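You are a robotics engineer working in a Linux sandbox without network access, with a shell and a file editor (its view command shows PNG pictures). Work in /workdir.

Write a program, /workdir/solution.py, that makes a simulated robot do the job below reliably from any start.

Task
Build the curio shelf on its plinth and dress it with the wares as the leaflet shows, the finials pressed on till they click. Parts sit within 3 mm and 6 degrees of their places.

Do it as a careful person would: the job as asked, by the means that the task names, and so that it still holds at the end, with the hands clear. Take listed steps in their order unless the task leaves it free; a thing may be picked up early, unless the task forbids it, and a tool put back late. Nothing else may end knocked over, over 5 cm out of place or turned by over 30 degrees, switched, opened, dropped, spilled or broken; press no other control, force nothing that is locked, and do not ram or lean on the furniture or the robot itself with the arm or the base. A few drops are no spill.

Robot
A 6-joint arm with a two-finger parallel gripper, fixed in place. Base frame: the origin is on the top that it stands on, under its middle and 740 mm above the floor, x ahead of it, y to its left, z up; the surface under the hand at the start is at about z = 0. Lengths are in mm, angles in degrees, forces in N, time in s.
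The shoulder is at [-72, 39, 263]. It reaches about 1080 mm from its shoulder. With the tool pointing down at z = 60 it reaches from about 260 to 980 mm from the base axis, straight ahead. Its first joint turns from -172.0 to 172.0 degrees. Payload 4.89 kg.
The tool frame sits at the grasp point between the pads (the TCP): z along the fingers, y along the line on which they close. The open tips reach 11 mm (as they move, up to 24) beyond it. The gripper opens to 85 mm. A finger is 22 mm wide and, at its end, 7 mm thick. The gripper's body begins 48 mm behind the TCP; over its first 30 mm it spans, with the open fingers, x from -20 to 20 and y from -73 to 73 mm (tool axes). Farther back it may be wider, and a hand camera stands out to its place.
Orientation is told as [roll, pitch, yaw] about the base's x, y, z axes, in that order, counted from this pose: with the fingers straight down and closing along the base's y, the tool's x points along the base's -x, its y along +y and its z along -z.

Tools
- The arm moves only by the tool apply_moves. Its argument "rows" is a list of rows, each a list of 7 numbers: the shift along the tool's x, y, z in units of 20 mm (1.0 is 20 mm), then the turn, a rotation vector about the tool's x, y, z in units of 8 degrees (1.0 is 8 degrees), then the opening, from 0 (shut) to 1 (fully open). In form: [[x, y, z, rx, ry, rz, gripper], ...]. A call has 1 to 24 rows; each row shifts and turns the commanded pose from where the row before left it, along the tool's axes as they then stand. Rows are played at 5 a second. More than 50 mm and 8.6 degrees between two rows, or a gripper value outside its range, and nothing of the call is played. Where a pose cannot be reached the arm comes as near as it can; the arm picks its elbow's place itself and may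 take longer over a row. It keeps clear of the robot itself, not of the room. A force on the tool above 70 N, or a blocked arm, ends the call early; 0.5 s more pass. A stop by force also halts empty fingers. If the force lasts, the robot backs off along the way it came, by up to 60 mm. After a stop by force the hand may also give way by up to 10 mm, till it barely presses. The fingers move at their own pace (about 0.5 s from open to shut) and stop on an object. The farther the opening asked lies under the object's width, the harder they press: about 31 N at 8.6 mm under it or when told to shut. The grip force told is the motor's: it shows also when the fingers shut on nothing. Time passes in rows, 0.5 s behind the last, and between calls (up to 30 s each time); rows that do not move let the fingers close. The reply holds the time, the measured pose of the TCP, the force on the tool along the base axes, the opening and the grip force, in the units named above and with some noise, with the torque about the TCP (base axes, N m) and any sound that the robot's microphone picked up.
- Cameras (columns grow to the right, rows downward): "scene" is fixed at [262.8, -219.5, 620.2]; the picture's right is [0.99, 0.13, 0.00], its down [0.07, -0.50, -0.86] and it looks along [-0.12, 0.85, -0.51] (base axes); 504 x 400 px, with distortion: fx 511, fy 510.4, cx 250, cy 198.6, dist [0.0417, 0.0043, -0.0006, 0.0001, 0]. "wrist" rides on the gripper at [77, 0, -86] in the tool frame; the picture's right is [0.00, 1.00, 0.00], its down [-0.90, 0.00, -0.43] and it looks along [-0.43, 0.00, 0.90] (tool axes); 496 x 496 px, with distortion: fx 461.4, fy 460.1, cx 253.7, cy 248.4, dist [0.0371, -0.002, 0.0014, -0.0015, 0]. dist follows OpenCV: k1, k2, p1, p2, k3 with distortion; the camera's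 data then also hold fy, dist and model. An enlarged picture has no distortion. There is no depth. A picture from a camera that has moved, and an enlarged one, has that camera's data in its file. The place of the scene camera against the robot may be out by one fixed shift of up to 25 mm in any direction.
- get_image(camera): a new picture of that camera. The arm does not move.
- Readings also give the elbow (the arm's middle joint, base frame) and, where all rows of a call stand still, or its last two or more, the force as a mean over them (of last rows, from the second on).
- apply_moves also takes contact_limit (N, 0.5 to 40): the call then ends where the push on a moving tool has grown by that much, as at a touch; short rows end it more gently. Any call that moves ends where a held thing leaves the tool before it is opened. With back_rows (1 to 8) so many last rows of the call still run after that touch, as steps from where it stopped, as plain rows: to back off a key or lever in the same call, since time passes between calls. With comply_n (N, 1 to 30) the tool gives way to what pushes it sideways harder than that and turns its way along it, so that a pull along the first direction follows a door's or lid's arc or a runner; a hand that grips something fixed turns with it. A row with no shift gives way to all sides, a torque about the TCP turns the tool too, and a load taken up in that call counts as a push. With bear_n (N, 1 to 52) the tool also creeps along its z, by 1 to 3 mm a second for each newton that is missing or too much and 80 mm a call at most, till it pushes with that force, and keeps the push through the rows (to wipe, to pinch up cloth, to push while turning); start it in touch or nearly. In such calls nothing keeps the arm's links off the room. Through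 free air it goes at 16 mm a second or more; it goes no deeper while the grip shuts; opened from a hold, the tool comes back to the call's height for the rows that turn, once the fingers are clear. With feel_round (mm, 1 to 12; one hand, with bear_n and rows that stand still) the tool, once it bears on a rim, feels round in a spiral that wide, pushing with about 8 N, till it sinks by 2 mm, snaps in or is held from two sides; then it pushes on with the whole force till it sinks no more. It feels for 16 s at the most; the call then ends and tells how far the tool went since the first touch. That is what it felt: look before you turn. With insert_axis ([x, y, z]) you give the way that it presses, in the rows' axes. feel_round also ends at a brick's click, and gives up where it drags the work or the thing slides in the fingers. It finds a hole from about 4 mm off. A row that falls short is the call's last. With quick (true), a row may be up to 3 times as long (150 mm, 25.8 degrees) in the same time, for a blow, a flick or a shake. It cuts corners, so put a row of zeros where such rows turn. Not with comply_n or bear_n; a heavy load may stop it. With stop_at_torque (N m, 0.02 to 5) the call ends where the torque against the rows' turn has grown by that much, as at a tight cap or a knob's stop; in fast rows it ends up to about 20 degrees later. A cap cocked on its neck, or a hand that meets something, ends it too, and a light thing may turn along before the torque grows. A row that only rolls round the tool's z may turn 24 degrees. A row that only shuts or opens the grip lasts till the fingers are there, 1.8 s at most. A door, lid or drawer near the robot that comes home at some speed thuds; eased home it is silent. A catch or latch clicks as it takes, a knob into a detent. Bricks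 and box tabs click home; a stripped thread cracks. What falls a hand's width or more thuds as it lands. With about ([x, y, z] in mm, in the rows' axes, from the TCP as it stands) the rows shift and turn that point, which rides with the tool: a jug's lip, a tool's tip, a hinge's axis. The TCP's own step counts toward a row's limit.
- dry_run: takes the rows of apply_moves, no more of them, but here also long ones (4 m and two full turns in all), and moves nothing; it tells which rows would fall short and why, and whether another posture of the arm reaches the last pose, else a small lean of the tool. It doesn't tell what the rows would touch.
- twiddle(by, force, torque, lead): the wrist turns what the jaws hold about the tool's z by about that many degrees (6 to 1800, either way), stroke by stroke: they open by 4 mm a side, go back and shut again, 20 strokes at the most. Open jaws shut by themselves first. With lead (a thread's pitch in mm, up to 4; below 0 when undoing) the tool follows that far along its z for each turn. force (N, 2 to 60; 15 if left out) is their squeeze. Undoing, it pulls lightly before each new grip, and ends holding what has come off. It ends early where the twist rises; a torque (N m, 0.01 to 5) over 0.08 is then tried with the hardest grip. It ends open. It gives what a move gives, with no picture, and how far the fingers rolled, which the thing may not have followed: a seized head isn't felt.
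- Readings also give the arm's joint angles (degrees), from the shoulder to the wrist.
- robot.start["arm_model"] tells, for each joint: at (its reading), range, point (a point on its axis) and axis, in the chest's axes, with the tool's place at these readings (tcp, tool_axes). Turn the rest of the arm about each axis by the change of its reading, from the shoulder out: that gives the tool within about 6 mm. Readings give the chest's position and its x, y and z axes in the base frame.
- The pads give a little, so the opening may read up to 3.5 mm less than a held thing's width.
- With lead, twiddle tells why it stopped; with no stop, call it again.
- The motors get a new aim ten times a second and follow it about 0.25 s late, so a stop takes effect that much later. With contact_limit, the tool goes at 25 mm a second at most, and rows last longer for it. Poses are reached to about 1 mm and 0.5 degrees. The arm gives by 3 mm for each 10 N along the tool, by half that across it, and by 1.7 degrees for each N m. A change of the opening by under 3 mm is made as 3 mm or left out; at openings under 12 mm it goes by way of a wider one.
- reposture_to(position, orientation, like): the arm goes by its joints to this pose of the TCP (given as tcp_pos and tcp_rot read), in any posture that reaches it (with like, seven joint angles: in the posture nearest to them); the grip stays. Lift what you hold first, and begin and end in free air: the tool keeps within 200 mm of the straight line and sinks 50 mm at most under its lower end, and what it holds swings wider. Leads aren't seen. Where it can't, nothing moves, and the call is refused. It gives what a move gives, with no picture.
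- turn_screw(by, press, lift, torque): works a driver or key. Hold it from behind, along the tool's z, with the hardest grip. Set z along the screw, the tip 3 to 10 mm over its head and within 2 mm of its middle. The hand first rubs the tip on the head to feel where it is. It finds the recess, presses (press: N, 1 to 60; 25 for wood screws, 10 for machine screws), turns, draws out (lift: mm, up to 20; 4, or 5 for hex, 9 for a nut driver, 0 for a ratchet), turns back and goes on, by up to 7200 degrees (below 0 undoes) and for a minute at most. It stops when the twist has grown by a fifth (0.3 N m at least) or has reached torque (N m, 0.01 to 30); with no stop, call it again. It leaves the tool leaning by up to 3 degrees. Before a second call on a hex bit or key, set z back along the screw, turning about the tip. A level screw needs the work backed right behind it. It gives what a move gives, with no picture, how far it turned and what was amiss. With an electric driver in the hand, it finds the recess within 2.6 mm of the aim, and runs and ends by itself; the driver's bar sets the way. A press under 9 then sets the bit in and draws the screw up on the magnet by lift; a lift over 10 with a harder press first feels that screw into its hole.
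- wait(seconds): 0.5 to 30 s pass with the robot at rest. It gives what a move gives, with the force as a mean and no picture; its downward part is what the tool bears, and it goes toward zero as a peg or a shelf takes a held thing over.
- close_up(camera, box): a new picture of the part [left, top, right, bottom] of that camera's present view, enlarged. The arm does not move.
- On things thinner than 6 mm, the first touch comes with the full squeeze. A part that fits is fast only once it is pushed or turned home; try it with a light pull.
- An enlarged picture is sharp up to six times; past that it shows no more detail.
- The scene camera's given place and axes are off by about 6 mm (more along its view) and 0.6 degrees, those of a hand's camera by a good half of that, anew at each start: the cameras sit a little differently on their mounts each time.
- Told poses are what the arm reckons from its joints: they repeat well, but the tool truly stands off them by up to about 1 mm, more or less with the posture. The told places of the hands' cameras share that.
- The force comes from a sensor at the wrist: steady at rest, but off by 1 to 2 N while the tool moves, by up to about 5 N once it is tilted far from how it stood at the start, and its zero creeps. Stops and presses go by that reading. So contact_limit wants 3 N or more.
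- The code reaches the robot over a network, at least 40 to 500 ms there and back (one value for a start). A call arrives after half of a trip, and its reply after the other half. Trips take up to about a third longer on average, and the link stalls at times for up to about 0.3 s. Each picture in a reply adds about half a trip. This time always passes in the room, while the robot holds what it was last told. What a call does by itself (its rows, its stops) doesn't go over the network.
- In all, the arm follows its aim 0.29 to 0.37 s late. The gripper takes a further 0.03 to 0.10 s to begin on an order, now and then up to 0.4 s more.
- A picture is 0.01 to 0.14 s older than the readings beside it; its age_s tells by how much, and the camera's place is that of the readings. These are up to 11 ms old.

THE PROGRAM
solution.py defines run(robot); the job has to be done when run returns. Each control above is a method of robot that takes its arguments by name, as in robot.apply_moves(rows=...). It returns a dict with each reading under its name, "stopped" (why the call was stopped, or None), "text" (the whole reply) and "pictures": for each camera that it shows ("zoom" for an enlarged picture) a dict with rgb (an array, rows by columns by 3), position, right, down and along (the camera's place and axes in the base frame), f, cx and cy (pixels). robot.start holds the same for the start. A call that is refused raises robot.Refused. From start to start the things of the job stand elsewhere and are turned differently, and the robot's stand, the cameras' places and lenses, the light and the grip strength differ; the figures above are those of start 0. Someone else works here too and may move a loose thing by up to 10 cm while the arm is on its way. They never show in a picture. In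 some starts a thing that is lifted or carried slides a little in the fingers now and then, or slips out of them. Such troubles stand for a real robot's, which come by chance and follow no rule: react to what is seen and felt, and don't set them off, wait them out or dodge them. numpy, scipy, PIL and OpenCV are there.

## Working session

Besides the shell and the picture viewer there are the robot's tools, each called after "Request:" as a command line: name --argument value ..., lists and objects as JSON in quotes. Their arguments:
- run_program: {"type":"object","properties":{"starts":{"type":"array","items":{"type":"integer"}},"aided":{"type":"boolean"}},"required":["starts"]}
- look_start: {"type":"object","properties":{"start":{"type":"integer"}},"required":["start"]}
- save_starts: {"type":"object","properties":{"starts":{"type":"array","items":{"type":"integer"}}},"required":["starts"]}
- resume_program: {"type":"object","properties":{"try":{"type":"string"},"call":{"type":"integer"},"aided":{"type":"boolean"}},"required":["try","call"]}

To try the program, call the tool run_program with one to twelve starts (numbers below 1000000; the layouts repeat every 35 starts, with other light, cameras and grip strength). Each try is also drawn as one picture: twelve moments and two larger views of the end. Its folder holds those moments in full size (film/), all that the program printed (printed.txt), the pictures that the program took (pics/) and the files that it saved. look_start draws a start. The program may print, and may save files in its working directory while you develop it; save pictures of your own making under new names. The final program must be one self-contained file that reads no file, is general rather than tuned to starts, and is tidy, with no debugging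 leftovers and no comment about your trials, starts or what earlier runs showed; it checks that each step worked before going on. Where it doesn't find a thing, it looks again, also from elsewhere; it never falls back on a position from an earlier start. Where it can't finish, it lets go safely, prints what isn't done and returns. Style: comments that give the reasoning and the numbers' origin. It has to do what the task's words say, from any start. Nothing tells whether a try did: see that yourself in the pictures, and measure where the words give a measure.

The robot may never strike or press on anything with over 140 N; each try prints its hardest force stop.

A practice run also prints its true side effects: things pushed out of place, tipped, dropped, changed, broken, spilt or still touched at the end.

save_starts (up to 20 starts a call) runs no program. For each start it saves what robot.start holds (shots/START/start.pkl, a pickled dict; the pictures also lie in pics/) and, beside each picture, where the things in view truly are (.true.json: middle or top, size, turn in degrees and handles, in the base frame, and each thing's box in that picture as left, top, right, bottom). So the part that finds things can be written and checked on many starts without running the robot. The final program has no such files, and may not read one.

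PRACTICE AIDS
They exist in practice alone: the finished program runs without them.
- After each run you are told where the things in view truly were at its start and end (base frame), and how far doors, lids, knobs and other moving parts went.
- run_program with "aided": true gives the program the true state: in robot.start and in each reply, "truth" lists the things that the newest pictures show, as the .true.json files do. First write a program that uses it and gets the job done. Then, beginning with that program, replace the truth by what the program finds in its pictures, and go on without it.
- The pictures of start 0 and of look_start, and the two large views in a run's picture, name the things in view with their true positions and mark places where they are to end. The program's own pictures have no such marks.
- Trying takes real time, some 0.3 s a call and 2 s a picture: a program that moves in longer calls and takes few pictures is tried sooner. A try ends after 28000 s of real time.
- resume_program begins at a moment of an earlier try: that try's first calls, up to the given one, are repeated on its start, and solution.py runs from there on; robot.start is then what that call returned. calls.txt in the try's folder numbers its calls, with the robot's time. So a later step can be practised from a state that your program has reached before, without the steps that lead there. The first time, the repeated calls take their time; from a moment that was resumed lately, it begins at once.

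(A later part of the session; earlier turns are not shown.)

```bash
cd /workdir/dev; cat d_world.py
```

```text
# ------------------------------------------------------------------------------------------------
# The kit, and finding it on the table
# ------------------------------------------------------------------------------------------------

class Trouble(Exception):
    """A step can't go on as planned."""


class Dropped(Trouble):
    """The part has left the fingers."""


class Part:
    """A part of the kit: where it is, and its place in the plinth's frame."""

    def __init__(self, name, shape, x, z):
        self.name, self.shape, self.place = name, shape, shift(x, 0, z)
        self.pose, self.done = None, False


def leaflet_steps():
    """The parts in the leaflet's order; x runs to the right as one faces the name plate."""
    return [Part("left medium upright", MEDIUM, -120, 22),
            Part("middle medium upright", MEDIUM, 0, 22),
            Part("tallest upright", TALLEST, 120, 22),
            Part("red cup", RED_CUP, -60, 22 - RECESS_DEPTH),
            Part("vase", VASE, 62, 22 - RECESS_DEPTH),
            Part("long board", LONG_BOARD, -48, 82),
            Part("tall upright", TALL, -92, 92),
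            Part("white cup", WHITE_CUP, -48, 92 - RECESS_DEPTH),
            Part("lower short upright", SHORT, 24, 92),
            Part("short board", SHORT_BOARD, 73, 132),
            Part("upper short upright", SHORT, 52, 142),
            Part("blue cup", BLUE_CUP, 88, 142 - RECESS_DEPTH),
            Part("top board", TOP_BOARD, -20, 182),
            Part("left finial", FINIAL, -20 - PIN_X, 192),
            Part("right finial", FINIAL, -20 + PIN_X, 192),
            Part("teapot", TEAPOT, -20, 192 - RECESS_DEPTH),
            Part("lid", LID, -20, 192 - RECESS_DEPTH + LID_SEAT)]


CLOSE_MERIT = 0.38
FINIAL_LYING = shift(0, 0, 7.5) @ turn(Y, 90) @ shift(0, 0, -11)


def merit(found):
    """One number for a fit. True ones reach 0.6 to 0.95; look-alikes mostly stay under 0.45."""
    return found.support * min(1, found.fill / 0.75) * min(1, found.seen / 40)


def is_spun(shape, T):
    """Whether the shape at pose T looks the same however it is turned about the vertical."""
    return shape.round and abs(T[2, 2]) > 0.95


def search(views, shape, rest, centre, radius, others, count=4):
    """Fits of a shape that rests on the table within radius of centre, the best first."""
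    spun = is_spun(shape, rest)
    yaws = [0] if spun else np.arange(0, 360, np.clip(500 / shape.radius, 3, 30))
    # The leaflet hides all behind it, so only its foot marks its place clearly.
    probe = LEAFLET_FOOT if shape is LEAFLET else shape
    fits = []
    for T in candidates(views, probe, rest, centre, radius, count, yaws, others):
        # The outline says little about which way round a thing lies, so the edges try both.
        middle = pose(carry(T, probe.middle))
        for U in [T] if spun else [T, middle @ turn(Z, 180) @ inverse(middle) @ T]:
            fits.append(fit(views, shape, U, on_level(U, 1, 0.2), others, 5 + shape.radius / 20))
    fits.sort(key=merit, reverse=True)
    middles = [carry(f.pose, shape.middle) for f in fits]
    return [f for i, f in enumerate(fits)
            if all(np.linalg.norm(middles[i] - m) > 12 for m in middles[:i])]


class Clutter:
    """Whatever else stands about, as a map of cells that are taken up to one height."""

    CELL, CORNER, CELLS = 5, np.array([-1300, -1300]), 520

    def __init__(self, taken, height):
        self.away = distance_transform_edt(~taken) * self.CELL if taken.any() else taken + 1e3
        self.low, self.high = np.r_[self.CORNER, 0], np.r_[-self.CORNER, height]

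    def depth(self, points):
        cells = ((points[:, :2] - self.CORNER) / self.CELL).round().astype(int)
        column, row = np.clip(cells, 0, self.CELLS - 1).T
        return -np.maximum(self.away[row, column], points[:, 2] - self.high[2])

    @classmethod
    def level(cls, views, images, z):
        return sum(v.level(image, z, cls.CORNER, cls.CELL, cls.CELLS) for v, image in zip(views, images))

    @classmethod
    def table_outline(cls, views):
        """The corners of the rectangle round the table top."""
        table = cls.level(views, [v.mask("table") for v in views], 0) > 0.6
        table = cv2.morphologyEx(table.astype(np.uint8), cv2.MORPH_OPEN, np.ones((7, 7)))
        outline = max(cv2.findContours(table, cv2.RETR_EXTERNAL, cv2.CHAIN_APPROX_SIMPLE)[0],
                      key=cv2.contourArea)
        return cv2.boxPoints(cv2.minAreaRect(outline)) * cls.CELL + cls.CORNER

    @classmethod
    def mapped(cls, views, known, outline):
        """Maps of unknown things. A cell is free from the height up at which table shows through it."""
        unknown = [v.usable * v.apart_from(known) for v in views]
        table = [v.mask("table") * u for v, u in zip(views, unknown)]
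        on_table = cv2.fillConvexPoly(np.zeros((cls.CELLS,) * 2, np.uint8),
                                      ((outline - cls.CORNER) / cls.CELL).astype(np.int32), 1)
        taken = (cls.level(views, unknown, 0) > 0.9) & (cv2.erode(on_table, np.ones((7, 7))) > 0)
        maps = []
        for z, height in ((0, 35), (30, 70), (65, 110)):
            taken &= cls.level(views, table, z) < 0.4
            taken = cv2.morphologyEx(taken.astype(np.uint8), cv2.MORPH_OPEN, np.ones((3, 3))) > 0
            maps.append((cls(taken, height), np.eye(4)))
        return maps


def walls(outline):
    """The robot stands at a free corner of the table; walls run along the edges far from it."""
    wall = Shape("white", [block((10, 300), (-1500, 1500), (0, 1500))])
    for a, b in zip(outline, np.roll(outline, -1, axis=0)):
        foot = a - unit(b - a) * (a @ unit(b - a))
        if np.linalg.norm(foot) > 550:
            yield wall, shift(*foot, 0) @ turn(Z, heading(foot))


class Bench:
    """What is known of the table, and the moves and looks that keep it up to date."""

    def __init__(self, arm):
        self.arm, self.parts = arm, leaflet_steps()
        self.plinth, self.rack, self.leaflet = (Part("", s, 0, 0) for s in (PLINTH, RACK, LEAFLET))
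        self.clutter, self.outline = [], None
        self.held = self.grip = None        # the part in the hand, and its pose in the tool frame
        # The scene camera is aimed at the work.
        scene = arm.robot.start["pictures"]["scene"]
        eye, along = np.array(scene["position"]), np.array(scene["along"])
        self.bearing = heading(eye - along * eye[2] / along[2] - WAIST)
        self.fixed = [(STAND, np.eye(4))]

    def things(self, *without):
        if self.held:
            self.held.pose = self.arm.tool @ self.grip
        everything = [self.plinth, self.rack, self.leaflet] + self.parts
        return [(p.shape, p.pose) for p in everything if p.pose is not None and p not in without]

    def obstacles(self, *without):
        return self.things(self.held, *without) + self.fixed + self.clutter

    def load(self):
        return carry(self.grip, self.held.shape.skin) if self.held else np.zeros((0, 3))

    def way_to(self, goal):
        """A path for the hand and its load over everything in the way; None if there is none."""
        # Any loose thing may have been moved since it was seen, so keep above the tallest of them.
        loose = [p.shape.high[2] for p in self.parts
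                 if not p.done and p is not self.held and p.shape not in RACK_ORDER]
        sheet = Shape("dark", [block((-2e3, 2e3), (-2e3, 2e3), (-50, max(loose, default=10) - 8))])
        return route(self.arm.aim, goal, self.arm.gap, self.obstacles() + [(sheet, np.eye(4))],
                     self.load(), 30 if self.held else 45)

    def follow(self, path, **options):
        """Plays a path. Returns why it stopped short; raises Dropped if the load has gone."""
        gap = self.arm.gap
        stop = self.arm.play(path, **options)
        if stop: dbg('stop',stop[:90],self.arm.tool[:3,3],self.arm.force)
        if self.held and (self.arm.gap < gap - 4 or stop and "left" in stop):
            raise Dropped(f"the {self.held.name} slipped out of the fingers")
        return stop

    def travel(self, goal):
        path = self.way_to(goal)
        if path is None:
            raise Trouble("there is no clear way for the arm")
        if self.follow(path):
            raise Trouble("the arm was stopped on its way")

    def face(self, point, yaws, distance, leans=(0, -15, 15, -30, 30)):
        """Aims the camera at point from the first of these directions that the hand can take."""
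        for further, lean, yaw in itertools.product((0, 80), leans, yaws):
            T = look_pose(point, yaw, distance + further, lean)
            if hand_clearance([T], self.arm.gap, self.obstacles(), self.load()) > 20:
                path = self.way_to(T)
                if path and not self.follow(path):
                    return True
        return False

    # ---- The first look round

    def sweep_views(self, offsets, rings):
        """Pictures from high up, at these bearings from the work's, on (radius, lean) rings."""
        views = []
        for radius, lean in rings:
            # Right of -92 degrees the stand's post is in the forearm's way.
            bearings = np.unique(np.maximum(self.bearing + np.array(offsets), -92))
            if heading(self.arm.aim[:3, 3] - WAIST) > bearings.mean():
                bearings = bearings[::-1]
            for bearing in bearings:
                spot = carry(pose((*WAIST[:2], 430)) @ turn(Z, bearing), radius * X)
                T = hand_pose(spot, bearing, lean)
                if hand_clearance([T], self.arm.gap, self.fixed) > 20:
                    self.travel(T)
                    views.append(self.arm.look())
        return views

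    def inspect(self, part, T):
        """Takes a close picture of what seems to be the part at pose T, and fits it there."""
        middle = carry(T, part.shape.middle)
        yaws = heading(middle - WAIST) + np.array([0, 35, -35, 70, -70, 110, -110, 150, -150])
        if not self.face(middle, yaws, 220 + 0.5 * part.shape.radius):
            return Fit(T, 0.0, 0.0, 0.0)
        view = self.arm.look(part.shape, T)
        middle = pose(carry(T, part.shape.middle))
        starts = [T] if is_spun(part.shape, T) else [T, middle @ turn(Z, 180) @ inverse(middle) @ T]
        return max((fit([view], part.shape, U, on_level(U), self.things(part), 6) for U in starts),
                   key=merit)

    def find(self, part, views, centre, radius, rests):
        """Looks for the part in the views; a close picture has to bear a find out."""
        fits = [f for rest in rests
                for f in search(views, part.shape, rest, centre, radius, self.things(part))]
        for found in sorted(fits, key=merit, reverse=True)[:3]:
            if merit(found) > 0.35:
                close = self.inspect(part, found.pose)
                dbg('find',part.name,found.pose[:2,3].round(),merit(found),'close',close.pose[:3,3],heading(close.pose[:3,0]),*close[1:])
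                if merit(close) > CLOSE_MERIT:
                    part.pose = close.pose
                    return True
        return False

    def find_kit(self, views):
        """Finds what hasn't been found yet, the large things first: they then mask the pictures."""
        centre = carry(pose(WAIST) @ turn(Z, self.bearing), 600 * X)
        for thing, shape in ((self.plinth, PLINTH), (self.leaflet, LEAFLET), (self.rack, FULL_RACK)):
            if thing.pose is None:
                fits = search(views, shape, np.eye(4), centre, 750, self.things(), 6)
                dbg('find',shape.colour,[round(float(merit(f)),2) for f in fits[:3]])
                if not fits or merit(fits[0]) < 0.42:
                    return False
                thing.pose = fits[0].pose
        if not self.arm.optics.calibrated:
            self.fill_rack()
            self.study_plinth()
            self.leaflet.pose = fit(views, LEAFLET, self.leaflet.pose, on_level(np.eye(4)), (), 8).pose
            self.rack.pose = fit(views, FULL_RACK, self.rack.pose, on_level(np.eye(4)), (), 6).pose
            self.fill_rack()
        for part in sorted(self.parts, key=lambda p: -p.shape.radius):
            if part.pose is None:
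                rest = FINIAL_LYING if part.shape is FINIAL else np.eye(4)
                self.find(part, views, centre, 750, [rest])
        return all(p.pose is not None for p in self.parts)

    def fill_rack(self):
        uprights = [p for p in self.parts if p.shape in RACK_ORDER]
        for shape, T in zip(RACK_ORDER, RACK_PLACES):
            part = next(p for p in uprights if p.shape is shape)
            part.pose = self.rack.pose @ T
            uprights.remove(part)

    def survey(self):
        arm = self.arm
        # An arm that starts beyond the post has to swing clear of it before it draws in.
        start = posture(arm.aim)
        if start[0] < np.radians(-105):
            arm.play(sweep(arm.aim, from_posture(np.r_[np.radians(-100), start[1:]]), 45))
        views = self.sweep_views((-50, -25, 0, 25, 50), ((500, 0), (430, 22)))
        arm.optics.learn_table(views)
        self.outline = Clutter.table_outline(views)
        self.fixed += walls(self.outline)
        dbg('table',self.outline.round().tolist(),[T[:2,3].round().tolist() for s,T in self.fixed[1:]])
        if not self.find_kit(views):
            views += self.sweep_views((-62, -37, -12, 12, 37, 62), ((680, 8), (480, 12)))
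            self.find_kit(views)
        if not arm.optics.calibrated:
            raise Trouble("the plinth, the rack or the leaflet is not to be seen")
        self.clutter = Clutter.mapped(views, self.things(), self.outline)

    def study_plinth(self):
        """Looks at the plinth from all sides, to calibrate the camera and find the name plate."""
        T = self.plinth.pose
        toward = heading(T[:3, 3] - WAIST)
        yaws = sorted((heading(T[:3, 0]) - toward + k * 90 + 180) % 360 - 180 for k in range(4))
        views = [self.arm.look() for yaw, distance in zip(yaws, (300, 230, 300, 230))
                 if self.face(carry(T, 22 * Z), toward + yaw + np.array([0, 20, -20]), distance)]
        T = calibrate(self.arm.optics, views, PLINTH, T, self.things(self.plinth))

        def plate(U):
            """How much less red the pictures are where the plate would be: it is brass."""
            points = carry(U, NAME_PLATE)
            shown = [1 - v.sample(v.mask("wood"), v.project(points)[0]).mean() for v in views
                     if carry(inverse(U), v.camera[:3, 3])[1] < -90]
            return np.mean(shown) if shown else 0.5
        dbg('mount',difference(np.eye(4),self.arm.optics.mount_error),'plate',plate(T),plate(T@turn(Z,180)),len(views),'offset',self.arm.offset)
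        T = max(T, T @ turn(Z, 180), key=plate)
        self.plinth.pose = fit(views, PLINTH, T, on_level(T), self.things(self.plinth), 2).pose
```

```bash
cd /workdir/dev; cat e_job.py; cat wrap.py; cat build.sh
```

```text
# ------------------------------------------------------------------------------------------------
# Ways to hold the parts
# ------------------------------------------------------------------------------------------------

BOARDS = (LONG_BOARD, SHORT_BOARD, TOP_BOARD)
CUPS = (RED_CUP, WHITE_CUP, BLUE_CUP)

# tool: the hand's pose; width: of the part between the pads; cost: how much is given away in
# hold and in view, next to a plain grip from above.
Grip = namedtuple("Grip", "cost width tool")

FINGER_ROOM = 16        # the fingers open this much wider than the part
TIP_HEIGHT = 1.5        # fingertips stay this far above the table


def pinch(point, yaw, lean, inset, width):
    """The hand's pose with point between the pads, inset mm up from their tips."""
    return hand_pose(point, yaw, lean) @ shift(0, 0, inset - finger_reach(width))


def corner_drop(lean):
    """How far a leaning fingertip's corner hangs below its middle."""
    return 11 * abs(np.sin(np.radians(lean)))


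def standing_grips(shape):
    """Grips on a part that stands the right way up, in its own frame."""
    all_round = range(0, 360, 20)
    if shape in BOARDS:
        for x, yaw, lean in itertools.product((0, 20, -20, 40, -40), (0, 180),
                                              (0, 12, -12, 24, -24, 36, -36)):
            tool = pinch((x, 0, TIP_HEIGHT + corner_drop(lean)), yaw, lean, 0, 58)
            yield Grip(abs(lean) + 0.7 * abs(x), 58, tool)
        return
    # Each is taken where it is widest, above its middle of weight: height, width, inset and yaws.
    height, width, inset, yaws = (
        (shape.high[2] - 22, 58, 13, (0, 180)) if shape in RACK_ORDER else
        (25.8, 48, 13, all_round) if shape in CUPS else
        (47.5, 47, 12, all_round) if shape is VASE else
        (24, 63, 11, [a + b for a in (0, 180) for b in (0, 18, -18, 35, -35)]) if shape is TEAPOT else
        (21, 10, 6, all_round) if shape is LID else
        (8, 15, 4, all_round))
    for yaw, lean in itertools.product(yaws, (0, 12, -12, 24, -24, 36, -36)):
        # The lid's dome and the table leave no room for a fingertip's corner to hang lower.
        less = 0.7 * corner_drop(lean) if inset < 10 else 0
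        askew = 0.3 * abs((yaw + 90) % 180 - 90) if shape is TEAPOT else 0
        yield Grip(abs(lean) + askew, width, pinch((0, 0, height), yaw, lean, inset - less, width))


def lying_finial_grips(T):
    """Grips that lean towards the finial's head, so that the hand leans little once it is upright."""
    axis = unit(T[:3, 2] * (1, 1, 0))
    for lean, cost in ((55, 0), (45, 4), (35, 12), (25, 20), (0, 40)):
        # Upright, the fingertip's other corner is the lowest: it ends 1 mm short of the foot.
        along = -1 + 11 * np.cos(np.radians(lean))
        tip = (T[:3, 3] + along * axis) * (1, 1, 0) + (1.0 + corner_drop(lean)) * Z
        yield Grip(cost, 15, pinch(tip, heading(axis), lean, 0, 15))
        yield Grip(cost + 3, 15, pinch(tip, heading(axis) + 180, -lean, 0, 15))


def grips(shape, T):
    if T[2, 2] > 0.9:
        return [g._replace(tool=T @ g.tool) for g in standing_grips(shape)]
    return list(lying_finial_grips(T))


def like_poses(shape, T):
    """The poses in which the shape looks just as it does at T."""
    step = 20 if shape.round else 180 if shape in RACK_ORDER or shape is TOP_BOARD else 360
    return [T @ turn(Z, yaw) for yaw in range(0, 360, step)]


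def drawn_back(tool, shape, T):
    """The pose from which to go for a grip: the fingertips 25 mm clear of the part, 55 at least."""
    top = -carry(inverse(tool) @ T, shape.corners)[:, 2].min()
    return tool @ shift(0, 0, -np.clip(top + 45, 55, 85))


def in_fingers(grip):
    """The freedom of a held part: it can slide and turn in the pads' plane, and hardly otherwise."""
    R, p = grip[:3, :3], grip[:3, 3]
    to_tool = np.block([[R, np.radians(np.cross(p, R.T).T)], [np.zeros((3, 3)), R]])
    return np.diag(1 / np.array([4, 0.8, 4, 0.8, 5, 0.8])) @ to_tool


# ------------------------------------------------------------------------------------------------
# The job
# ------------------------------------------------------------------------------------------------

class Moved(Trouble): pass


class Job(Bench):

    # ---- Planning

    def room(self, part, grip, T):
        """The least room for the hand at a grip on part at pose T, on the ways in and out too."""
        tool, gap = grip.tool, min(grip.width + FINGER_ROOM, FULL_GAP)
        if carry(tool, hand_skin(round(gap)))[:, 2].min() < 0.5:
            return -np.inf
        back = drawn_back(tool, part.shape, T)
        poses = [tool, *line(tool, back, 25), raised(tool, 20), raised(tool, 45)]
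        return hand_clearance(poses, gap, self.obstacles(part))

    def plan(self, part, start, goals):
        """The best grip that takes part from start to one of the goals, and that goal; or None."""
        options = []
        for grip, goal in itertools.product(grips(part.shape, start), goals):
            there = grip._replace(tool=goal @ inverse(start) @ grip.tool)
            # Least roll at the wrist keeps the camera on the robot's side, and the moves short.
            roll = abs(posture(grip.tool)[5]) + abs(posture(there.tool)[5])
            options.append((grip.cost + 3 * roll, grip, there, goal))
        options.sort(key=lambda option: option[0])
        known = {}

        def room(grip, T):
            key = tuple(grip.tool.round(1).flat)
            if key not in known:
                known[key] = self.room(part, grip, T)
            return known[key]
        best, least_cost = None, np.inf
        for cost, grip, there, goal in options:
            if cost > least_cost:
                break
            least = room(grip, start)
            least = min(least, room(there, goal)) if least > 2 else least
            cost += 3 * max(0, 9 - least)
            if least > 2 and cost < least_cost:
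                best, least_cost = (grip, goal), cost
        return best

    # ---- Taking

    def refit(self, part, view, reach):
        """Updates the pose of a part at rest from a picture; False if it isn't seen there."""
        found = fit([view], part.shape, part.pose, on_level(part.pose, 0.7, 0.3), self.things(part), reach)
        dbg(' refit',difference(part.pose,found.pose),*found[1:])
        if merit(found) > CLOSE_MERIT:
            part.pose = found.pose
        return merit(found) > CLOSE_MERIT or found.seen < 40

    def see_held(self, view, reach=5):
        """Updates how the held part sits in the fingers."""
        part = self.held
        found = fit([view], part.shape, view.tool @ self.grip, in_fingers(self.grip), self.things(part), reach)
        dbg(' held',difference(view.tool@self.grip,found.pose),*found[1:])
        if merit(found) < 0.3:
            raise Trouble(f"the {part.name} doesn't show in the fingers as it should")
        self.grip = inverse(view.tool) @ found.pose

    def take(self, part, grip):
        arm = self.arm
        hold = inverse(part.pose) @ grip.tool
        if is_spun(part.shape, part.pose) or part.shape is FINIAL:
            spin = part.pose
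        arm.opening = min(grip.width + FINGER_ROOM, FULL_GAP)
        self.travel(drawn_back(grip.tool, part.shape, part.pose))
        if not self.refit(part, arm.look(part.shape, part.pose), 6):
            raise Moved(f"the {part.name} isn't where it was")
        tool = part.pose @ hold
        self.follow([drawn_back(tool, part.shape, part.pose)] + line(drawn_back(tool, part.shape, part.pose), tool @ shift(0,0,-45), 15))
        if self.follow(line(arm.aim, tool, 4) + [tool], contact_limit=5):
            raise Trouble("the fingers met something")
        dbg(' at grip',difference(tool,arm.tool))
        if not self.refit(part, arm.look(part.shape, part.pose), 3):
            raise Trouble(f"the {part.name} isn't between the fingers")
        arm.set_fingers(grip.width - 12)
        dbg(' gap',arm.gap,grip.width,arm.force)
        if not -5 < arm.gap - grip.width < 3:
            raise Trouble(f"the fingers didn't close on the {part.name} as they should")
        self.held, self.grip = part, inverse(arm.tool) @ part.pose
        self.follow(line(arm.aim, raised(arm.aim, 12), 3) + line(raised(arm.aim, 12), raised(arm.aim, 30), 9) + [raised(arm.aim, 30)])
        self.see_held(arm.look(part.shape, arm.tool @ self.grip))

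    # ---- Placing

    def frame(self):
        """The woodwork that stands so far, as one shape in the plinth's frame."""
        return joined([(PLINTH, np.eye(4))] + [(p.shape, p.place) for p in self.parts if p.done
                                               and (p.shape in BOARDS or p.shape in RACK_ORDER)])

    def see_shelf(self, view):
        """Updates the pose of the plinth and of all that stands on it."""
        built = [self.plinth] + [p for p in self.parts if p.done]
        wood = [p for p in built if p is self.plinth or p.shape in BOARDS or p.shape in RACK_ORDER]
        T = self.plinth.pose
        found = fit([view], self.frame(), T, on_level(T, 0.7, 0.1), self.things(*wood), 4)
        dbg(' shelf',difference(T,found.pose),*found[1:])
        if found.seen < 150 and self.held and self.held.shape in BOARDS:
            return
        if merit(found) < 0.35:
            raise Trouble("the shelf isn't where it was")
        for p in built:
            p.pose = found.pose @ inverse(T) @ p.pose

    def support(self, part):
        """The part that bears this one; None for a board, which lies on two."""
        if part.shape in BOARDS:
            return None
        if part.shape is LID:
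            return next(p for p in self.parts if p.shape is TEAPOT)
        below = [p for p in self.parts if p.shape in BOARDS and p.place[2, 3] < part.place[2, 3]]
        return below[-1] if below else self.plinth

    def seat(self, part, view=None):
        """The pose at which the part belongs, on its support as the picture shows it."""
        support = self.support(part)
        if view:
            self.see_shelf(view)
        if support in (None, self.plinth):
            return self.plinth.pose @ part.place
        if view:
            found = fit([view], support.shape, support.pose, (1, 1, 0.4, 0.1, 0.1, 0.5), self.things(support), 1.5)
            dbg(' support',difference(support.pose,found.pose),*found[1:])
            support.pose = found.pose
        return support.pose @ inverse(support.place) @ part.place

    def tool_for(self, seat):
        """The hand's pose that puts the held part at seat, turned as little as its shape allows."""
        now = self.arm.aim @ self.grip
        if self.held.shape.round:
            tilt = np.cross(now[:3, 2], seat[:3, 2])
            level = turn(unit(tilt), angle_between(now[:3, 2], seat[:3, 2])) @ now
            return pose(seat[:3, 3], level[:3, :3]) @ inverse(self.grip)
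        goal = min(like_poses(self.held.shape, seat), key=lambda T: np.linalg.norm(difference(now, T)[3:]))
        return goal @ inverse(self.grip)

    def place(self, part, goal):
        arm, shape = self.arm, part.shape
        entry = (9 if shape in BOARDS or shape in RACK_ORDER else PIN_HEIGHT if shape is FINIAL
                 else 8.5 if shape is LID else RECESS_DEPTH)
        hover = raised(goal @ inverse(self.grip), entry + 15)
        if shape in BOARDS:
            aside = max((hover @ shift(0, y, 0) for y in (-60, 60)),
                        key=lambda T: hand_clearance([T], arm.gap, self.obstacles(), self.load()))
            self.travel(aside)
            view = arm.look()
            self.see_held(view)
            self.see_shelf(view)
            self.follow(line(arm.aim, hover, 15) + [hover])
        else:
            self.travel(hover)
        for look in range(5):
            view = arm.look()
            self.see_held(view)
            tool = self.tool_for(self.seat(part, view))
            above = raised(tool, entry + 3)
            miss = difference(view.tool @ self.grip, above @ self.grip)
            dbg(' miss',miss,'lag',difference(arm.aim,arm.tool))
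            # The hand settles up to 0.7 mm off its aim; carry that over to the next aim.
            slack = np.eye(4)
            if look and np.hypot(*miss[:2]) < 0.8 and np.abs(miss[3:]).max() < 0.8:
                break
            self.follow(line(arm.aim, (slack if look else np.eye(4)) @ above, 6, 3) + [(slack if look else np.eye(4)) @ above])
        tool = slack @ tool
        for dx, dy in ((0,0),(1.5,0),(-1.5,0),(0,1.5),(0,-1.5),(3,0),(-3,0)):
            aside = tool @ shift(dx, dy, 0)
            self.follow(line(arm.aim, raised(aside, entry + 3), 3) + line(raised(aside, entry + 3), raised(aside, -4), 1.5), contact_limit=8)
            high = arm.tool[2, 3] - (inverse(slack) @ tool)[2, 3]
            dbg(' down',high,difference(inverse(slack)@tool,arm.tool),arm.force,[l for l in arm.text.split('\n') if 'sound' in l or 'click' in l])
            if high < (6 if shape is FINIAL else 2.5): break
            self.follow(line(arm.aim, raised(aside, entry + 3), 2))
        if shape is FINIAL:
            self.follow(line(arm.aim, raised(tool, 1), 0.7), contact_limit=15)
            high = arm.tool[2, 3] - (inverse(slack) @ tool)[2, 3]
            dbg(' down2',high,arm.force,arm.text)
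        elif high > 2.5:
            raise Trouble(f"the {part.name} didn't go home")
        part.pose, self.held = arm.tool @ self.grip, None
        arm.set_fingers(arm.gap + FINGER_ROOM)
        self.follow(line(arm.aim, drawn_back(arm.aim, shape, part.pose), 10) + [drawn_back(arm.aim, shape, part.pose)])
        view = arm.look()
        seat = self.seat(part, view)
        found = fit([view], shape, part.pose, (3, 3, 1.5, 2, 2, 5), self.things(part), 3)
        dbg(' placed',difference(seat,found.pose),*found[1:])
        part.pose, part.done = found.pose, True
        if shape is FINIAL:
            self.press(part, seat)

    def press(self, part, seat):
        arm = self.arm
        top = carry(seat, 23 * Z)
        for yaw in heading(top - WAIST) + np.array([0, 45, -45, 90, -90]):
            tool = pinch(top, yaw, 0, 0, 0)
            if hand_clearance([raised(tool, 20), tool], 0, self.obstacles(part)) > 5:
                break
        self.travel(raised(tool, 30))
        arm.set_fingers(0)
        self.follow(line(arm.aim, raised(tool, 11), 5))
        self.follow(line(arm.aim, raised(tool, -3), 1), contact_limit=3)
        dbg(' touch',arm.tool[2,3]-tool[2,3],arm.force)
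        for i in range(12):
            self.follow([raised(arm.aim, -1.0)])
            dbg(' press',arm.aim[2,3]-tool[2,3],arm.tool[2,3]-tool[2,3],arm.force,[l for l in arm.text.split('\n') if 'sound' in l or 'click' in l])
            if 'click' in arm.text or arm.force[2] > 28:
                break
        self.follow(line(arm.aim, raised(tool, 50), 5))
        arm.set_fingers(60)
        arm.look()

    def build(self):
        for part in self.parts:
            if part.done: continue
            dbgsnap(self)
            for attempt in range(3):
                plan = self.plan(part, part.pose, like_poses(part.shape, self.seat(part)))
                if plan is None:
                    raise Trouble(f"no grip for the {part.name}")
                grip, goal = plan
                dbg('==',part.name,grip.cost,np.degrees(posture(grip.tool)[3:]).round())
                try:
                    self.take(part, grip)
                    break
                except Moved:
                    centre = part.pose[:3, 3]
                    self.face(centre, heading(centre - WAIST) + np.array([0, 40, -40]), 450)
                    self.find(part, [self.arm.look()], centre, 130, [FINIAL_LYING if part.shape is FINIAL else np.eye(4)])
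            self.place(part, goal)


def run(robot):
    job = Job(Arm(robot))
    job.survey()
    job.build()


# ---- DEV WRAPPER ----
import pickle, time, traceback
np.set_printoptions(precision=2,suppress=True,linewidth=200)
class Logged:
    def __init__(s,robot): s.robot=robot; s.start=robot.start; s.Refused=robot.Refused; s.log=[('start',{},s.strip(robot.start))]
    @staticmethod
    def strip(r):
        r=dict(r); r['pictures']={k:{a:b for a,b in p.items() if a!='rgb'} for k,p in r.get('pictures',{}).items()}; return r
    def __getattr__(s,name):
        def call(**kw):
            r=getattr(s.robot,name)(**kw); s.log.append((name,kw,s.strip(r))); return r
        return call
_run=run
def run(robot):
    global LOG
    LOG=Logged(robot); t0=time.time()
    try: _run(LOG)
    except Exception: print(' | '.join(l.strip() for l in traceback.format_exc().split('\n')[3:] if '~~' not in l and '^^' not in l)[-600:])
    finally:
        dbgsnap(JOB); pickle.dump(SNAPS,open('snaps.pkl','wb'))
        pickle.dump(LOG.log,open('log.pkl','wb')); pickle.dump(FITS,open('fits.pkl','wb')); open('trace.txt','w').write('\n'.join(TRACE))
        print('calls',len(LOG.log),'real %.0f cpu %.0f'%(time.time()-t0,time.process_time()))
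TRACE=[]
def dbg(*a):
    TRACE.append('[%d] '%(len(LOG.log)-1)+' '.join('%.2f'%x if isinstance(x,float) else str(x) for x in a))
FITS=[]
def dbgname(shape):
    return next((k for k,v in globals().items() if v is shape),None) or (shape.solids,shape.rims)
def dbgfit(views,shape,start,whiten,others,reach,T):
    if len(views)<3: FITS.append(dict(call=len(LOG.log)-1,calls=[v.call for v in views],shape=dbgname(shape),start=start,whiten=whiten,others=[(dbgname(s),U) for s,U in others],reach=reach,T=T,mount=views[0].optics.mount_error,table=views[0].optics.table))
_init=View.__init__
def _view_init(s,*a): _init(s,*a); s.call=len(LOG.log)-1
View.__init__=_view_init
def snapshot(job):
    a=job.arm
    return dict(call=len(LOG.log)-1,mount=a.optics.mount_error,table=a.optics.table,aim=a.aim,tool=a.tool,gap=a.gap,opening=a.opening,offset=a.offset,
        parts=[{k:v for k,v in vars(p).items() if k not in('shape',)} for p in job.parts+[job.plinth,job.rack,job.leaflet]],
        held=job.parts.index(job.held) if job.held else None,grip=job.grip,outline=job.outline,bearing=job.bearing,
        fixed=[(s.colour,s.solids,T) for s,T in job.fixed],clutter=[(np.packbits(c.away==0),c.high[2]) for c,T in job.clutter])
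def restore(job,S):
    a=job.arm; a.optics.mount_error,a.optics.table,a.optics.calibrated=S['mount'],S['table'],True
    a.aim,a.tool,a.gap,a.opening,a.offset=S['aim'],S['tool'],S['gap'],S['opening'],S['offset']
    for p,d in zip(job.parts+[job.plinth,job.rack,job.leaflet],S['parts']): vars(p).update(d)
    job.held=None if S['held'] is None else job.parts[S['held']]; job.grip=S['grip']; job.outline=S['outline']; job.bearing=S['bearing']
    job.fixed=[(STAND,np.eye(4))]+list(walls(job.outline))
    job.clutter=[(Clutter(np.unpackbits(b).reshape(520,520)>0,h),np.eye(4)) for b,h in S['clutter']]
SNAPS=[]
def dbgsnap(job): SNAPS.append(snapshot(job))
_jinit=Job.__init__
def _job_init(s,arm):
    global JOB
    arm.robot.start['pictures'].setdefault('scene',dict(position=[0,0,900.],along=[1,0,-1.]))
    _jinit(s,arm); JOB=s
    if RESUME:
        import base64,zlib
        S=pickle.loads(zlib.decompress(base64.b64decode(RESUME))); s.survey=lambda: restore(s,S)
Job.__init__=_job_init
RESUME=None
#!/bin/bash
# build.sh file... : dev build with the logging wrapper
cd /workdir/dev; cat a_shapes.py b_vision.py c_arm.py "$@" wrap.py > ../solution.py; python3 -m py_compile ../solution.py
```

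```bash
cd /workdir; ls; ls runs | tail -30; ls shots | head -50; cat dev/dv.py; cat dev/resume.py dev/tr.sh dev/last.py dev/ov.py; cd dev; ./tr.sh 022 40
```

```text
__pycache__
dev
pics
runs
shots
solution.py
start0
tab.py
tab2.py
v
003_start1
004_start20
005_start20
006_start20
007_start20
008_start1
008_start12
008_start19
008_start23
009_start0
009_start1
009_start2
009_start6
010_start24
010_start27
011_start24
011_start27
012_start27
013_start27
014_start27
015_start27
016_start27
017_start27
018_start27
019_start27
020_start27
021_start27
022_start27
0
1
10
11
12
13
14
15
16
17
18
19
2
20
21
22
23
24
25
26
27
28
29
3
30
31
32
33
34
4
5
6
7
8
9
"""offline helpers"""
import pickle,time,sys,os
HERE=os.path.dirname(os.path.abspath(__file__))
for f in ('a_shapes.py','b_vision.py','c_arm.py','d_world.py','e_job.py'):
    if os.path.exists(f'{HERE}/{f}'): exec(compile(open(f'{HERE}/{f}').read(),f,'exec'))
from mont import mont
np.set_printoptions(precision=2,suppress=True,linewidth=200)
def told(r): return pose(r['tcp_pos'],Rotation.from_euler('xyz',r['tcp_rot'],degrees=True).as_matrix()@np.diag([-1.,1,-1]))
def oldviews(path,optics):
    return [View(p,r['finger_gap'],optics) for n,p,r,t in pickle.load(open(path,'rb')) if p is not None and n not in('grip','arm')]
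def overlay(view,items,k=2,crop=None):
    im=cv2.resize(view.rgb[...,::-1].copy(),None,fx=k,fy=k,interpolation=cv2.INTER_CUBIC)
    allp=[]
    for j,(shape,T) in enumerate(items):
        idx,o=visible_edges(view,shape,T,[it for i,it in enumerate(items) if i!=j])
        if not len(idx): continue
        px=(view.project(carry(T,shape.point[idx]))[0]+.5)*k-.5
        if j==0: allp=px
        for p,oo in zip(px,o): cv2.circle(im,(int(p[0]*8),int(p[1]*8)),8,(0,255,0) if oo else (255,255,0),-1,cv2.LINE_AA,3)
    c,_=cv2.findContours(cv2.resize(view.fingers,None,fx=k,fy=k),0,1); cv2.drawContours(im,c,-1,(255,0,255),1)
    if crop and len(allp):
        m=(allp.min(0)+allp.max(0))/2; h=(allp.max(0)-allp.min(0)).max()/2+crop
        x0,y0=np.maximum(m-h,0).astype(int); im=im[y0:int(m[1]+h),x0:int(m[0]+h)]
    return im
def load(run):
    """log entries with rgb put back"""
    import glob
    d=glob.glob(f'/workdir/runs/{run}')[-1]; L=pickle.load(open(d+'/log.pkl','rb'))
    fs=sorted(glob.glob(d+'/pics/*.png'),key=lambda f:(int(os.path.basename(f).split('_')[0]),f))
    ps=[p for n,kw,r in L for k,p in sorted(r['pictures'].items())]
    if len(fs)!=len(ps): print('pictures',len(fs),len(ps))
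    for f,p in zip(fs,ps): p['rgb']=cv2.imread(f)[...,::-1].copy()
    return L
def views_of(L,optics):
    V={}; gap=85
    for i,(n,kw,r) in enumerate(L):
        gap=r.get('finger_gap',gap)
        if i:
            for p in r['pictures'].values():
                if 'rgb' in p: V[i]=View(p,gap,optics)
    return V
def truths(L):
    tr={}
    for n,kw,r in L:
        for th in r.get('truth') or []: tr[(th['name'],tuple(th['centre']))]=th
    return list(tr.values())
def dbg(*a): print(*['%.2f'%x if isinstance(x,float) else x for x in a])

def dbgfit(*a): pass
def rundir(run):
    import glob
    return glob.glob(f'/workdir/runs/{run}*')[-1]
class Replay:
    def __init__(s,run):
        s.d=rundir(run); s.L=load(os.path.basename(s.d)); s.F=pickle.load(open(s.d+'/fits.pkl','rb')); s.op=Optics(); s.op.calibrated=True; s.V={}
        s.op.mount_error=s.F[-1]['mount']; s.op.table=s.F[-1]['table']
    def view(s,i):
        if i not in s.V:
            gap=next(r['finger_gap'] for n,kw,r in s.L[i::-1] if 'finger_gap' in r)
            s.V[i]=View(next(iter(s.L[i][2]['pictures'].values())),gap,s.op)
        return s.V[i]
    @staticmethod
    def shape(n): return globals()[n] if isinstance(n,str) else Shape('wood',*n)
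    def fits(s,lo,hi=None):
        return [dict(f,name=f['shape'] if isinstance(f['shape'],str) else 'frame',shape=s.shape(f['shape']),others=[(s.shape(n),U) for n,U in f['others']],views=[s.view(i) for i in f['calls']]) for f in s.F if lo<=f['call']<=(hi or lo)]
def draw(view,shape,T,others,k=3,gain=1.0,crop=30):
    im=cv2.resize(view.rgb[...,::-1].copy(),None,fx=k,fy=k,interpolation=cv2.INTER_CUBIC); im=np.clip(im*gain,0,255).astype(np.uint8)
    s=EdgeSearch(view,shape,T,others,1.0)
    if len(s.points):
        ok=((np.abs(s.misses(T))<np.maximum(0.6*s.scale,1.3)[:,None])&(s.strength>0)).any(1); px=(s.pixels+.5)*k-.5
        for p,o in zip(px,ok): cv2.circle(im,(int(p[0]*8),int(p[1]*8)),10,(0,255,0) if o else (255,0,255),-1,cv2.LINE_AA,3)
        m=(px.min(0)+px.max(0))/2; h=(px.max(0)-px.min(0)).max()/2+crop*k
        x0,y0=np.maximum(m-h,0).astype(int); im=im[y0:int(m[1]+h),x0:int(m[0]+h)]
    return im

_w=open(HERE+'/wrap.py').read(); exec(_w[_w.index('def restore'):_w.index('SNAPS=[]')])
def dbgsnap(job): pass
class FakeArm:
    def __init__(s): s.robot=s; s.start={'pictures':{'scene':dict(position=[0,0,900.],along=[1,0,-1.])}}; s.optics=Optics()
def job_at(run,i=-1):
    S=pickle.load(open(rundir(run)+'/snaps.pkl','rb'))[i]; j=Job(FakeArm()); restore(j,S); return j
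"""resume.py run index : embeds a snapshot in solution.py; prints the call to resume from"""
import pickle,glob,sys,zlib,base64
d=glob.glob(f'/workdir/runs/{sys.argv[1]}*')[-1]; S=pickle.load(open(d+'/snaps.pkl','rb'))[int(sys.argv[2])]
open('/workdir/solution.py','a').write('\nRESUME=%r\n'%base64.b64encode(zlib.compress(pickle.dumps(S)))); print(d,S['call'],sum(p['done'] for p in S['parts']))
#!/bin/bash
# tr.sh run [n]
tail -n ${2:-30} $(ls -d /workdir/runs/$1* | tail -1)/trace.txt | cut -c1-220
"""last.py run [n or list of call numbers]: montage of pictures"""
import sys,glob,os
from mont import mont
d=glob.glob(f'/workdir/runs/{sys.argv[1]}*')[-1]
fs=sorted(glob.glob(d+'/pics/*.png'),key=lambda f:(int(os.path.basename(f).split('_')[0]),f))
a=sys.argv[2] if len(sys.argv)>2 else '4'
if ':' in a:
    lo,hi=map(int,a.split(':')); fs=[f for f in fs if lo<=int(os.path.basename(f).split('_')[0])<=hi]
else: fs=fs[-int(a):]
mont(fs,'/workdir/v/a.png',min(len(fs),4 if len(fs)<9 else 6),400 if len(fs)<9 else 300)
"""ov.py run lo hi [name filter] : overlays of logged fits"""
from dv import *
R=Replay(sys.argv[1]); ims=[]
for f in R.fits(int(sys.argv[2]),int(sys.argv[3])):
    if len(sys.argv)>4 and f['name'] not in sys.argv[4:]: continue
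    for v in f['views']:
        im=draw(v,f['shape'],f['T'],f['others'],gain=1.5); im=cv2.resize(im,None,fx=600/max(im.shape),fy=600/max(im.shape),interpolation=cv2.INTER_AREA)
        cv2.putText(im,'%d %s'%(f['call'],f['name']),(3,20),0,.7,(0,255,255),2); ims.append(im)
mont(ims,'../v/a.png',min(len(ims),3 if len(ims)<7 else 4),600 if len(ims)<7 else 450)
[13]  held [ 0.12 -0.04 -0.06 -0.14  0.07 -0.08] 0.86 0.99126035 459.98
[13]  shelf [ 0.  0.  0.  0. -0.  0.] 0.00 0.00 0.00
[13]  miss [  0.55   0.16 -11.05   0.13  -0.06  -0.17] lag [ 0.06  0.12  0.22  0.02  0.02 -0.1 ]
[15]  held [ 0.03  0.   -0.01 -0.11 -0.01  0.  ] 0.87 0.9871551 459.98
[15]  shelf [ 0.  0.  0.  0. -0.  0.] 0.00 0.00 0.00
[15]  miss [-0.01  0.15 -0.2   0.23 -0.01 -0.17] lag [-0.11  0.16 -0.2   0.07  0.01 -0.1 ]
[16] stop stopped in row 12: the force on the tool changed by as much as was asked; the commanded po [ 268.64 -475.23  103.15] [ 0.1 -0.3  1.2]
[16]  down 0.39 [-0.61  0.01 -0.39  0.05 -0.29  0.19] [ 0.1 -0.3  1.2] []
[19]  shelf [ 1.26  0.2  -0.25 -0.    0.01  0.09] 1.00 0.9501812 266.50
[19]  placed [-1.62 -0.43  0.92 -0.04  0.33 -0.19] 0.90 1.0 765.33
[19] == tall upright 0 [ 0. 90. 38.]
[21]  refit [-0.73 -0.29 -0.99 -0.   -0.06 -0.28] 0.77 0.98702776 416.20
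[23]  at grip [-0.35 -0.23 -0.19 -0.12 -0.09 -0.18]
[24]  refit [ 0.66 -0.02 -0.24  0.06 -0.06 -0.1 ] 0.68 0.838771 383.97
[25]  gap 58.10 58 [0.  0.3 0.9]
[27]  held [ 0.    0.03  0.41 -0.03  0.19  0.29] 0.66 0.94050133 406.92
[29]  held [-0.08 -0.02 -0.12  0.01  0.04 -0.05] 0.55 1.0 406.93
[29]  shelf [-1.16 -0.27 -0.19  0.01 -0.05 -0.03] 0.81 1.0 795.46
[29]  support [ 1.2   0.19 -0.05 -0.   -0.01 -0.01] 0.88 1.0 333.84
[29]  miss [  0.85   0.96 -12.44   0.13  -0.21   0.3 ] lag [ 0.05 -0.26 -0.32  0.1   0.02  0.12]
[31]  held [-0.02  0.   -0.05  0.01  0.04 -0.02] 0.57 1.0 406.74
[31]  shelf [-0.11  0.12  0.06  0.   -0.07  0.02] 0.80 1.0 843.36
[31]  support [ 0.02  0.44  0.05 -0.   -0.01 -0.04] 0.92 1.0 379.02
[31]  miss [ 0.59  1.31  0.52  0.14 -0.36  0.32] lag [-0.02 -0.08 -0.03  0.1   0.07  0.13]
[33]  held [-0.   -0.01  0.01 -0.01 -0.01 -0.02] 0.58 1.0 406.70
[33]  shelf [ 0.34 -0.1  -0.08  0.   -0.06  0.  ] 0.82 1.0 847.00
[33]  support [-0.01 -0.06 -0.02  0.    0.    0.07] 0.93 1.0 378.88
[33]  miss [ 0.79  0.    0.37 -0.18 -0.01 -0.12] lag [ 0.11 -0.01  0.03 -0.05 -0.07 -0.12]
[34] stop stopped in row 12: the force on the tool changed by as much as was asked; the commanded po [ 276.24 -431.63  176.25] [-0.1  0.5  0.8]
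[34]  down -0.44 [-0.43  0.24  0.44 -0.1  -0.1  -0.14] [-0.1  0.5  0.8] []
[37]  shelf [ 0.06 -0.36  0.1   0.   -0.04 -0.11] 0.82 0.99410915 1433.58
[37]  support [ 0.03 -0.26  0.    0.   -0.01 -0.19] 0.78 1.0 630.24
[37]  placed [-0.17  0.23 -1.23 -0.07  0.06  0.46] 0.64 1.0 418.77
[37] == white cup 36 [ 34. 102. -16.]
[39]  refit [-0.2  -0.44  1.03  0.02  0.01  3.19] 0.90 1.0 279.50
[41]  at grip [ 0.57 -0.02 -0.83 -0.19 -0.25  0.12]
[42]  refit [0.22 0.27 0.51 0.01 0.   0.13] 0.90 1.0 285.05
[43]  gap 45.90 48 [-1.9  0.7 -0.4]
[45]  held [ 0.19 -1.07 -4.45  1.23  0.19 -0.  ] 0.94 0.97301537 207.55
[46] stop out of reach [  89.04 -241.33  102.35] [-2.4  0.9 -1.7]
```

```bash
cd /workdir; ls start0/pics; ls shots/0 shots/0/pics; cat shots/0/pics/*scene.true.json | head -c 3000
```

```text
000_scene.json
000_scene.png
000_wrist.json
000_wrist.png
shots/0:
pics
start.pkl

shots/0/pics:
000_scene.json
000_scene.png
000_scene.true.json
000_wrist.json
000_wrist.png
000_wrist.true.json
{"time_s": 0.0, "things": [{"name": "shelf plinth", "centre": [241.0, 595.0, 11.0], "size": [290.0, 84.0, 22.0], "yaw": 47.0, "tilt": 0, "foot_top_z": [0.0, 22.0], "box": [219, 211, 359, 297]}, {"name": "medium upright", "centre": [-28.0, 507.0, 48.0], "size": [10.0, 58.0, 78.0], "yaw": 56.0, "tilt": 0, "foot_top_z": [9.0, 87.0], "box": [130, 229, 155, 270]}, {"name": "medium upright", "centre": [8.0, 560.0, 48.0], "size": [10.0, 58.0, 78.0], "yaw": 56.0, "tilt": 0, "foot_top_z": [9.0, 87.0], "box": [155, 214, 182, 254]}, {"name": "tallest upright", "centre": [-64.0, 454.0, 73.0], "size": [10.0, 58.0, 128.0], "yaw": 56.0, "tilt": 0, "foot_top_z": [9.0, 137.0], "box": [93, 220, 127, 288]}, {"name": "short upright", "centre": [26.0, 587.0, 38.0], "size": [10.0, 58.0, 58.0], "yaw": 56.0, "tilt":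 0, "foot_top_z": [9.0, 67.0], "box": [171, 217, 195, 247]}, {"name": "tall upright", "centre": [-46.0, 480.0, 63.0], "size": [10.0, 58.0, 108.0], "yaw": 56.0, "tilt": 0, "foot_top_z": [9.0, 117.0], "box": [110, 222, 141, 279]}, {"name": "short upright", "centre": [-10.0, 533.0, 38.0], "size": [10.0, 58.0, 58.0], "yaw": 56.0, "tilt": 0, "foot_top_z": [9.0, 67.0], "box": [143, 230, 169, 262]}, {"name": "long shelf board", "centre": [415.0, 858.0, 5.0], "size": [180.0, 58.0, 10.0], "yaw": -127.0, "tilt": 0, "foot_top_z": [0.0, 10.0], "box": [341, 172, 405, 212]}, {"name": "short shelf board", "centre": [263.0, 869.0, 5.0], "size": [130.0, 58.0, 10.0], "yaw": 47.0, "tilt": 0, "foot_top_z": [0.0, 10.0], "box": [280, 170, 336, 199]}, {"name": "top shelf board", "centre": [108.0, 731.0, 9.0], "size": [224.0, 58.0, 18.0], "yaw": 46.0, "tilt": 0, "foot_top_z": [0.0, 18.0], "box": [186, 185, 283, 235]}, {"name": "show cup", "centre": [-202.0, 488.0, 14.0], "size": [48.0, 48.0, 28.0], "yaw": -48.0, "tilt": 0, "foot_top_z": [0.0, 28.0], "box": [33, 249, 62, 273]}, {"name": "show cup", "centre": [-120.0, 569.0, 14.0], "size": [48.0, 48.0, 28.0], "yaw": -108.0, "tilt": 0, "foot_top_z": [0.0, 28.0], "box": [95, 236, 111, 248]}, {"name": "show cup", "centre": [127.0, 413.0, 14.0], "size": [48.0, 48.0, 28.0], "yaw": 82.0, "tilt": 0, "foot_top_z": [0.0, 28.0], "box": [201, 291, 230, 319]}, {"name": "bud vase", "centre": [344.0, 562.0, 40.0], "size": [48.0, 46.0, 81.0], "yaw": 63.0, "tilt": 0, "foot_top_z": [0.0, 81.0], "box": [335, 230, 362, 274]}, {"name": "show teapot", "centre": [522.0, 726.0, 25.0], "size": [91.0, 63.0, 50.0], "yaw": -107.0, "tilt": 0, "foot_top_z": [0.0, 50.0], "handles": [[534.0, 765.0, 31.0]], "box": [416, 200, 449, 234]}, {"name": "show teapot lid", "centre": [479.0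, 804.0, 14.0], "size": [34.0, 34.0, 27.0], "yaw": -39.0, "tilt": 0, "foot_top_z": [0.0, 27.0], "box": [397, 196, 414, 210]}]}
```

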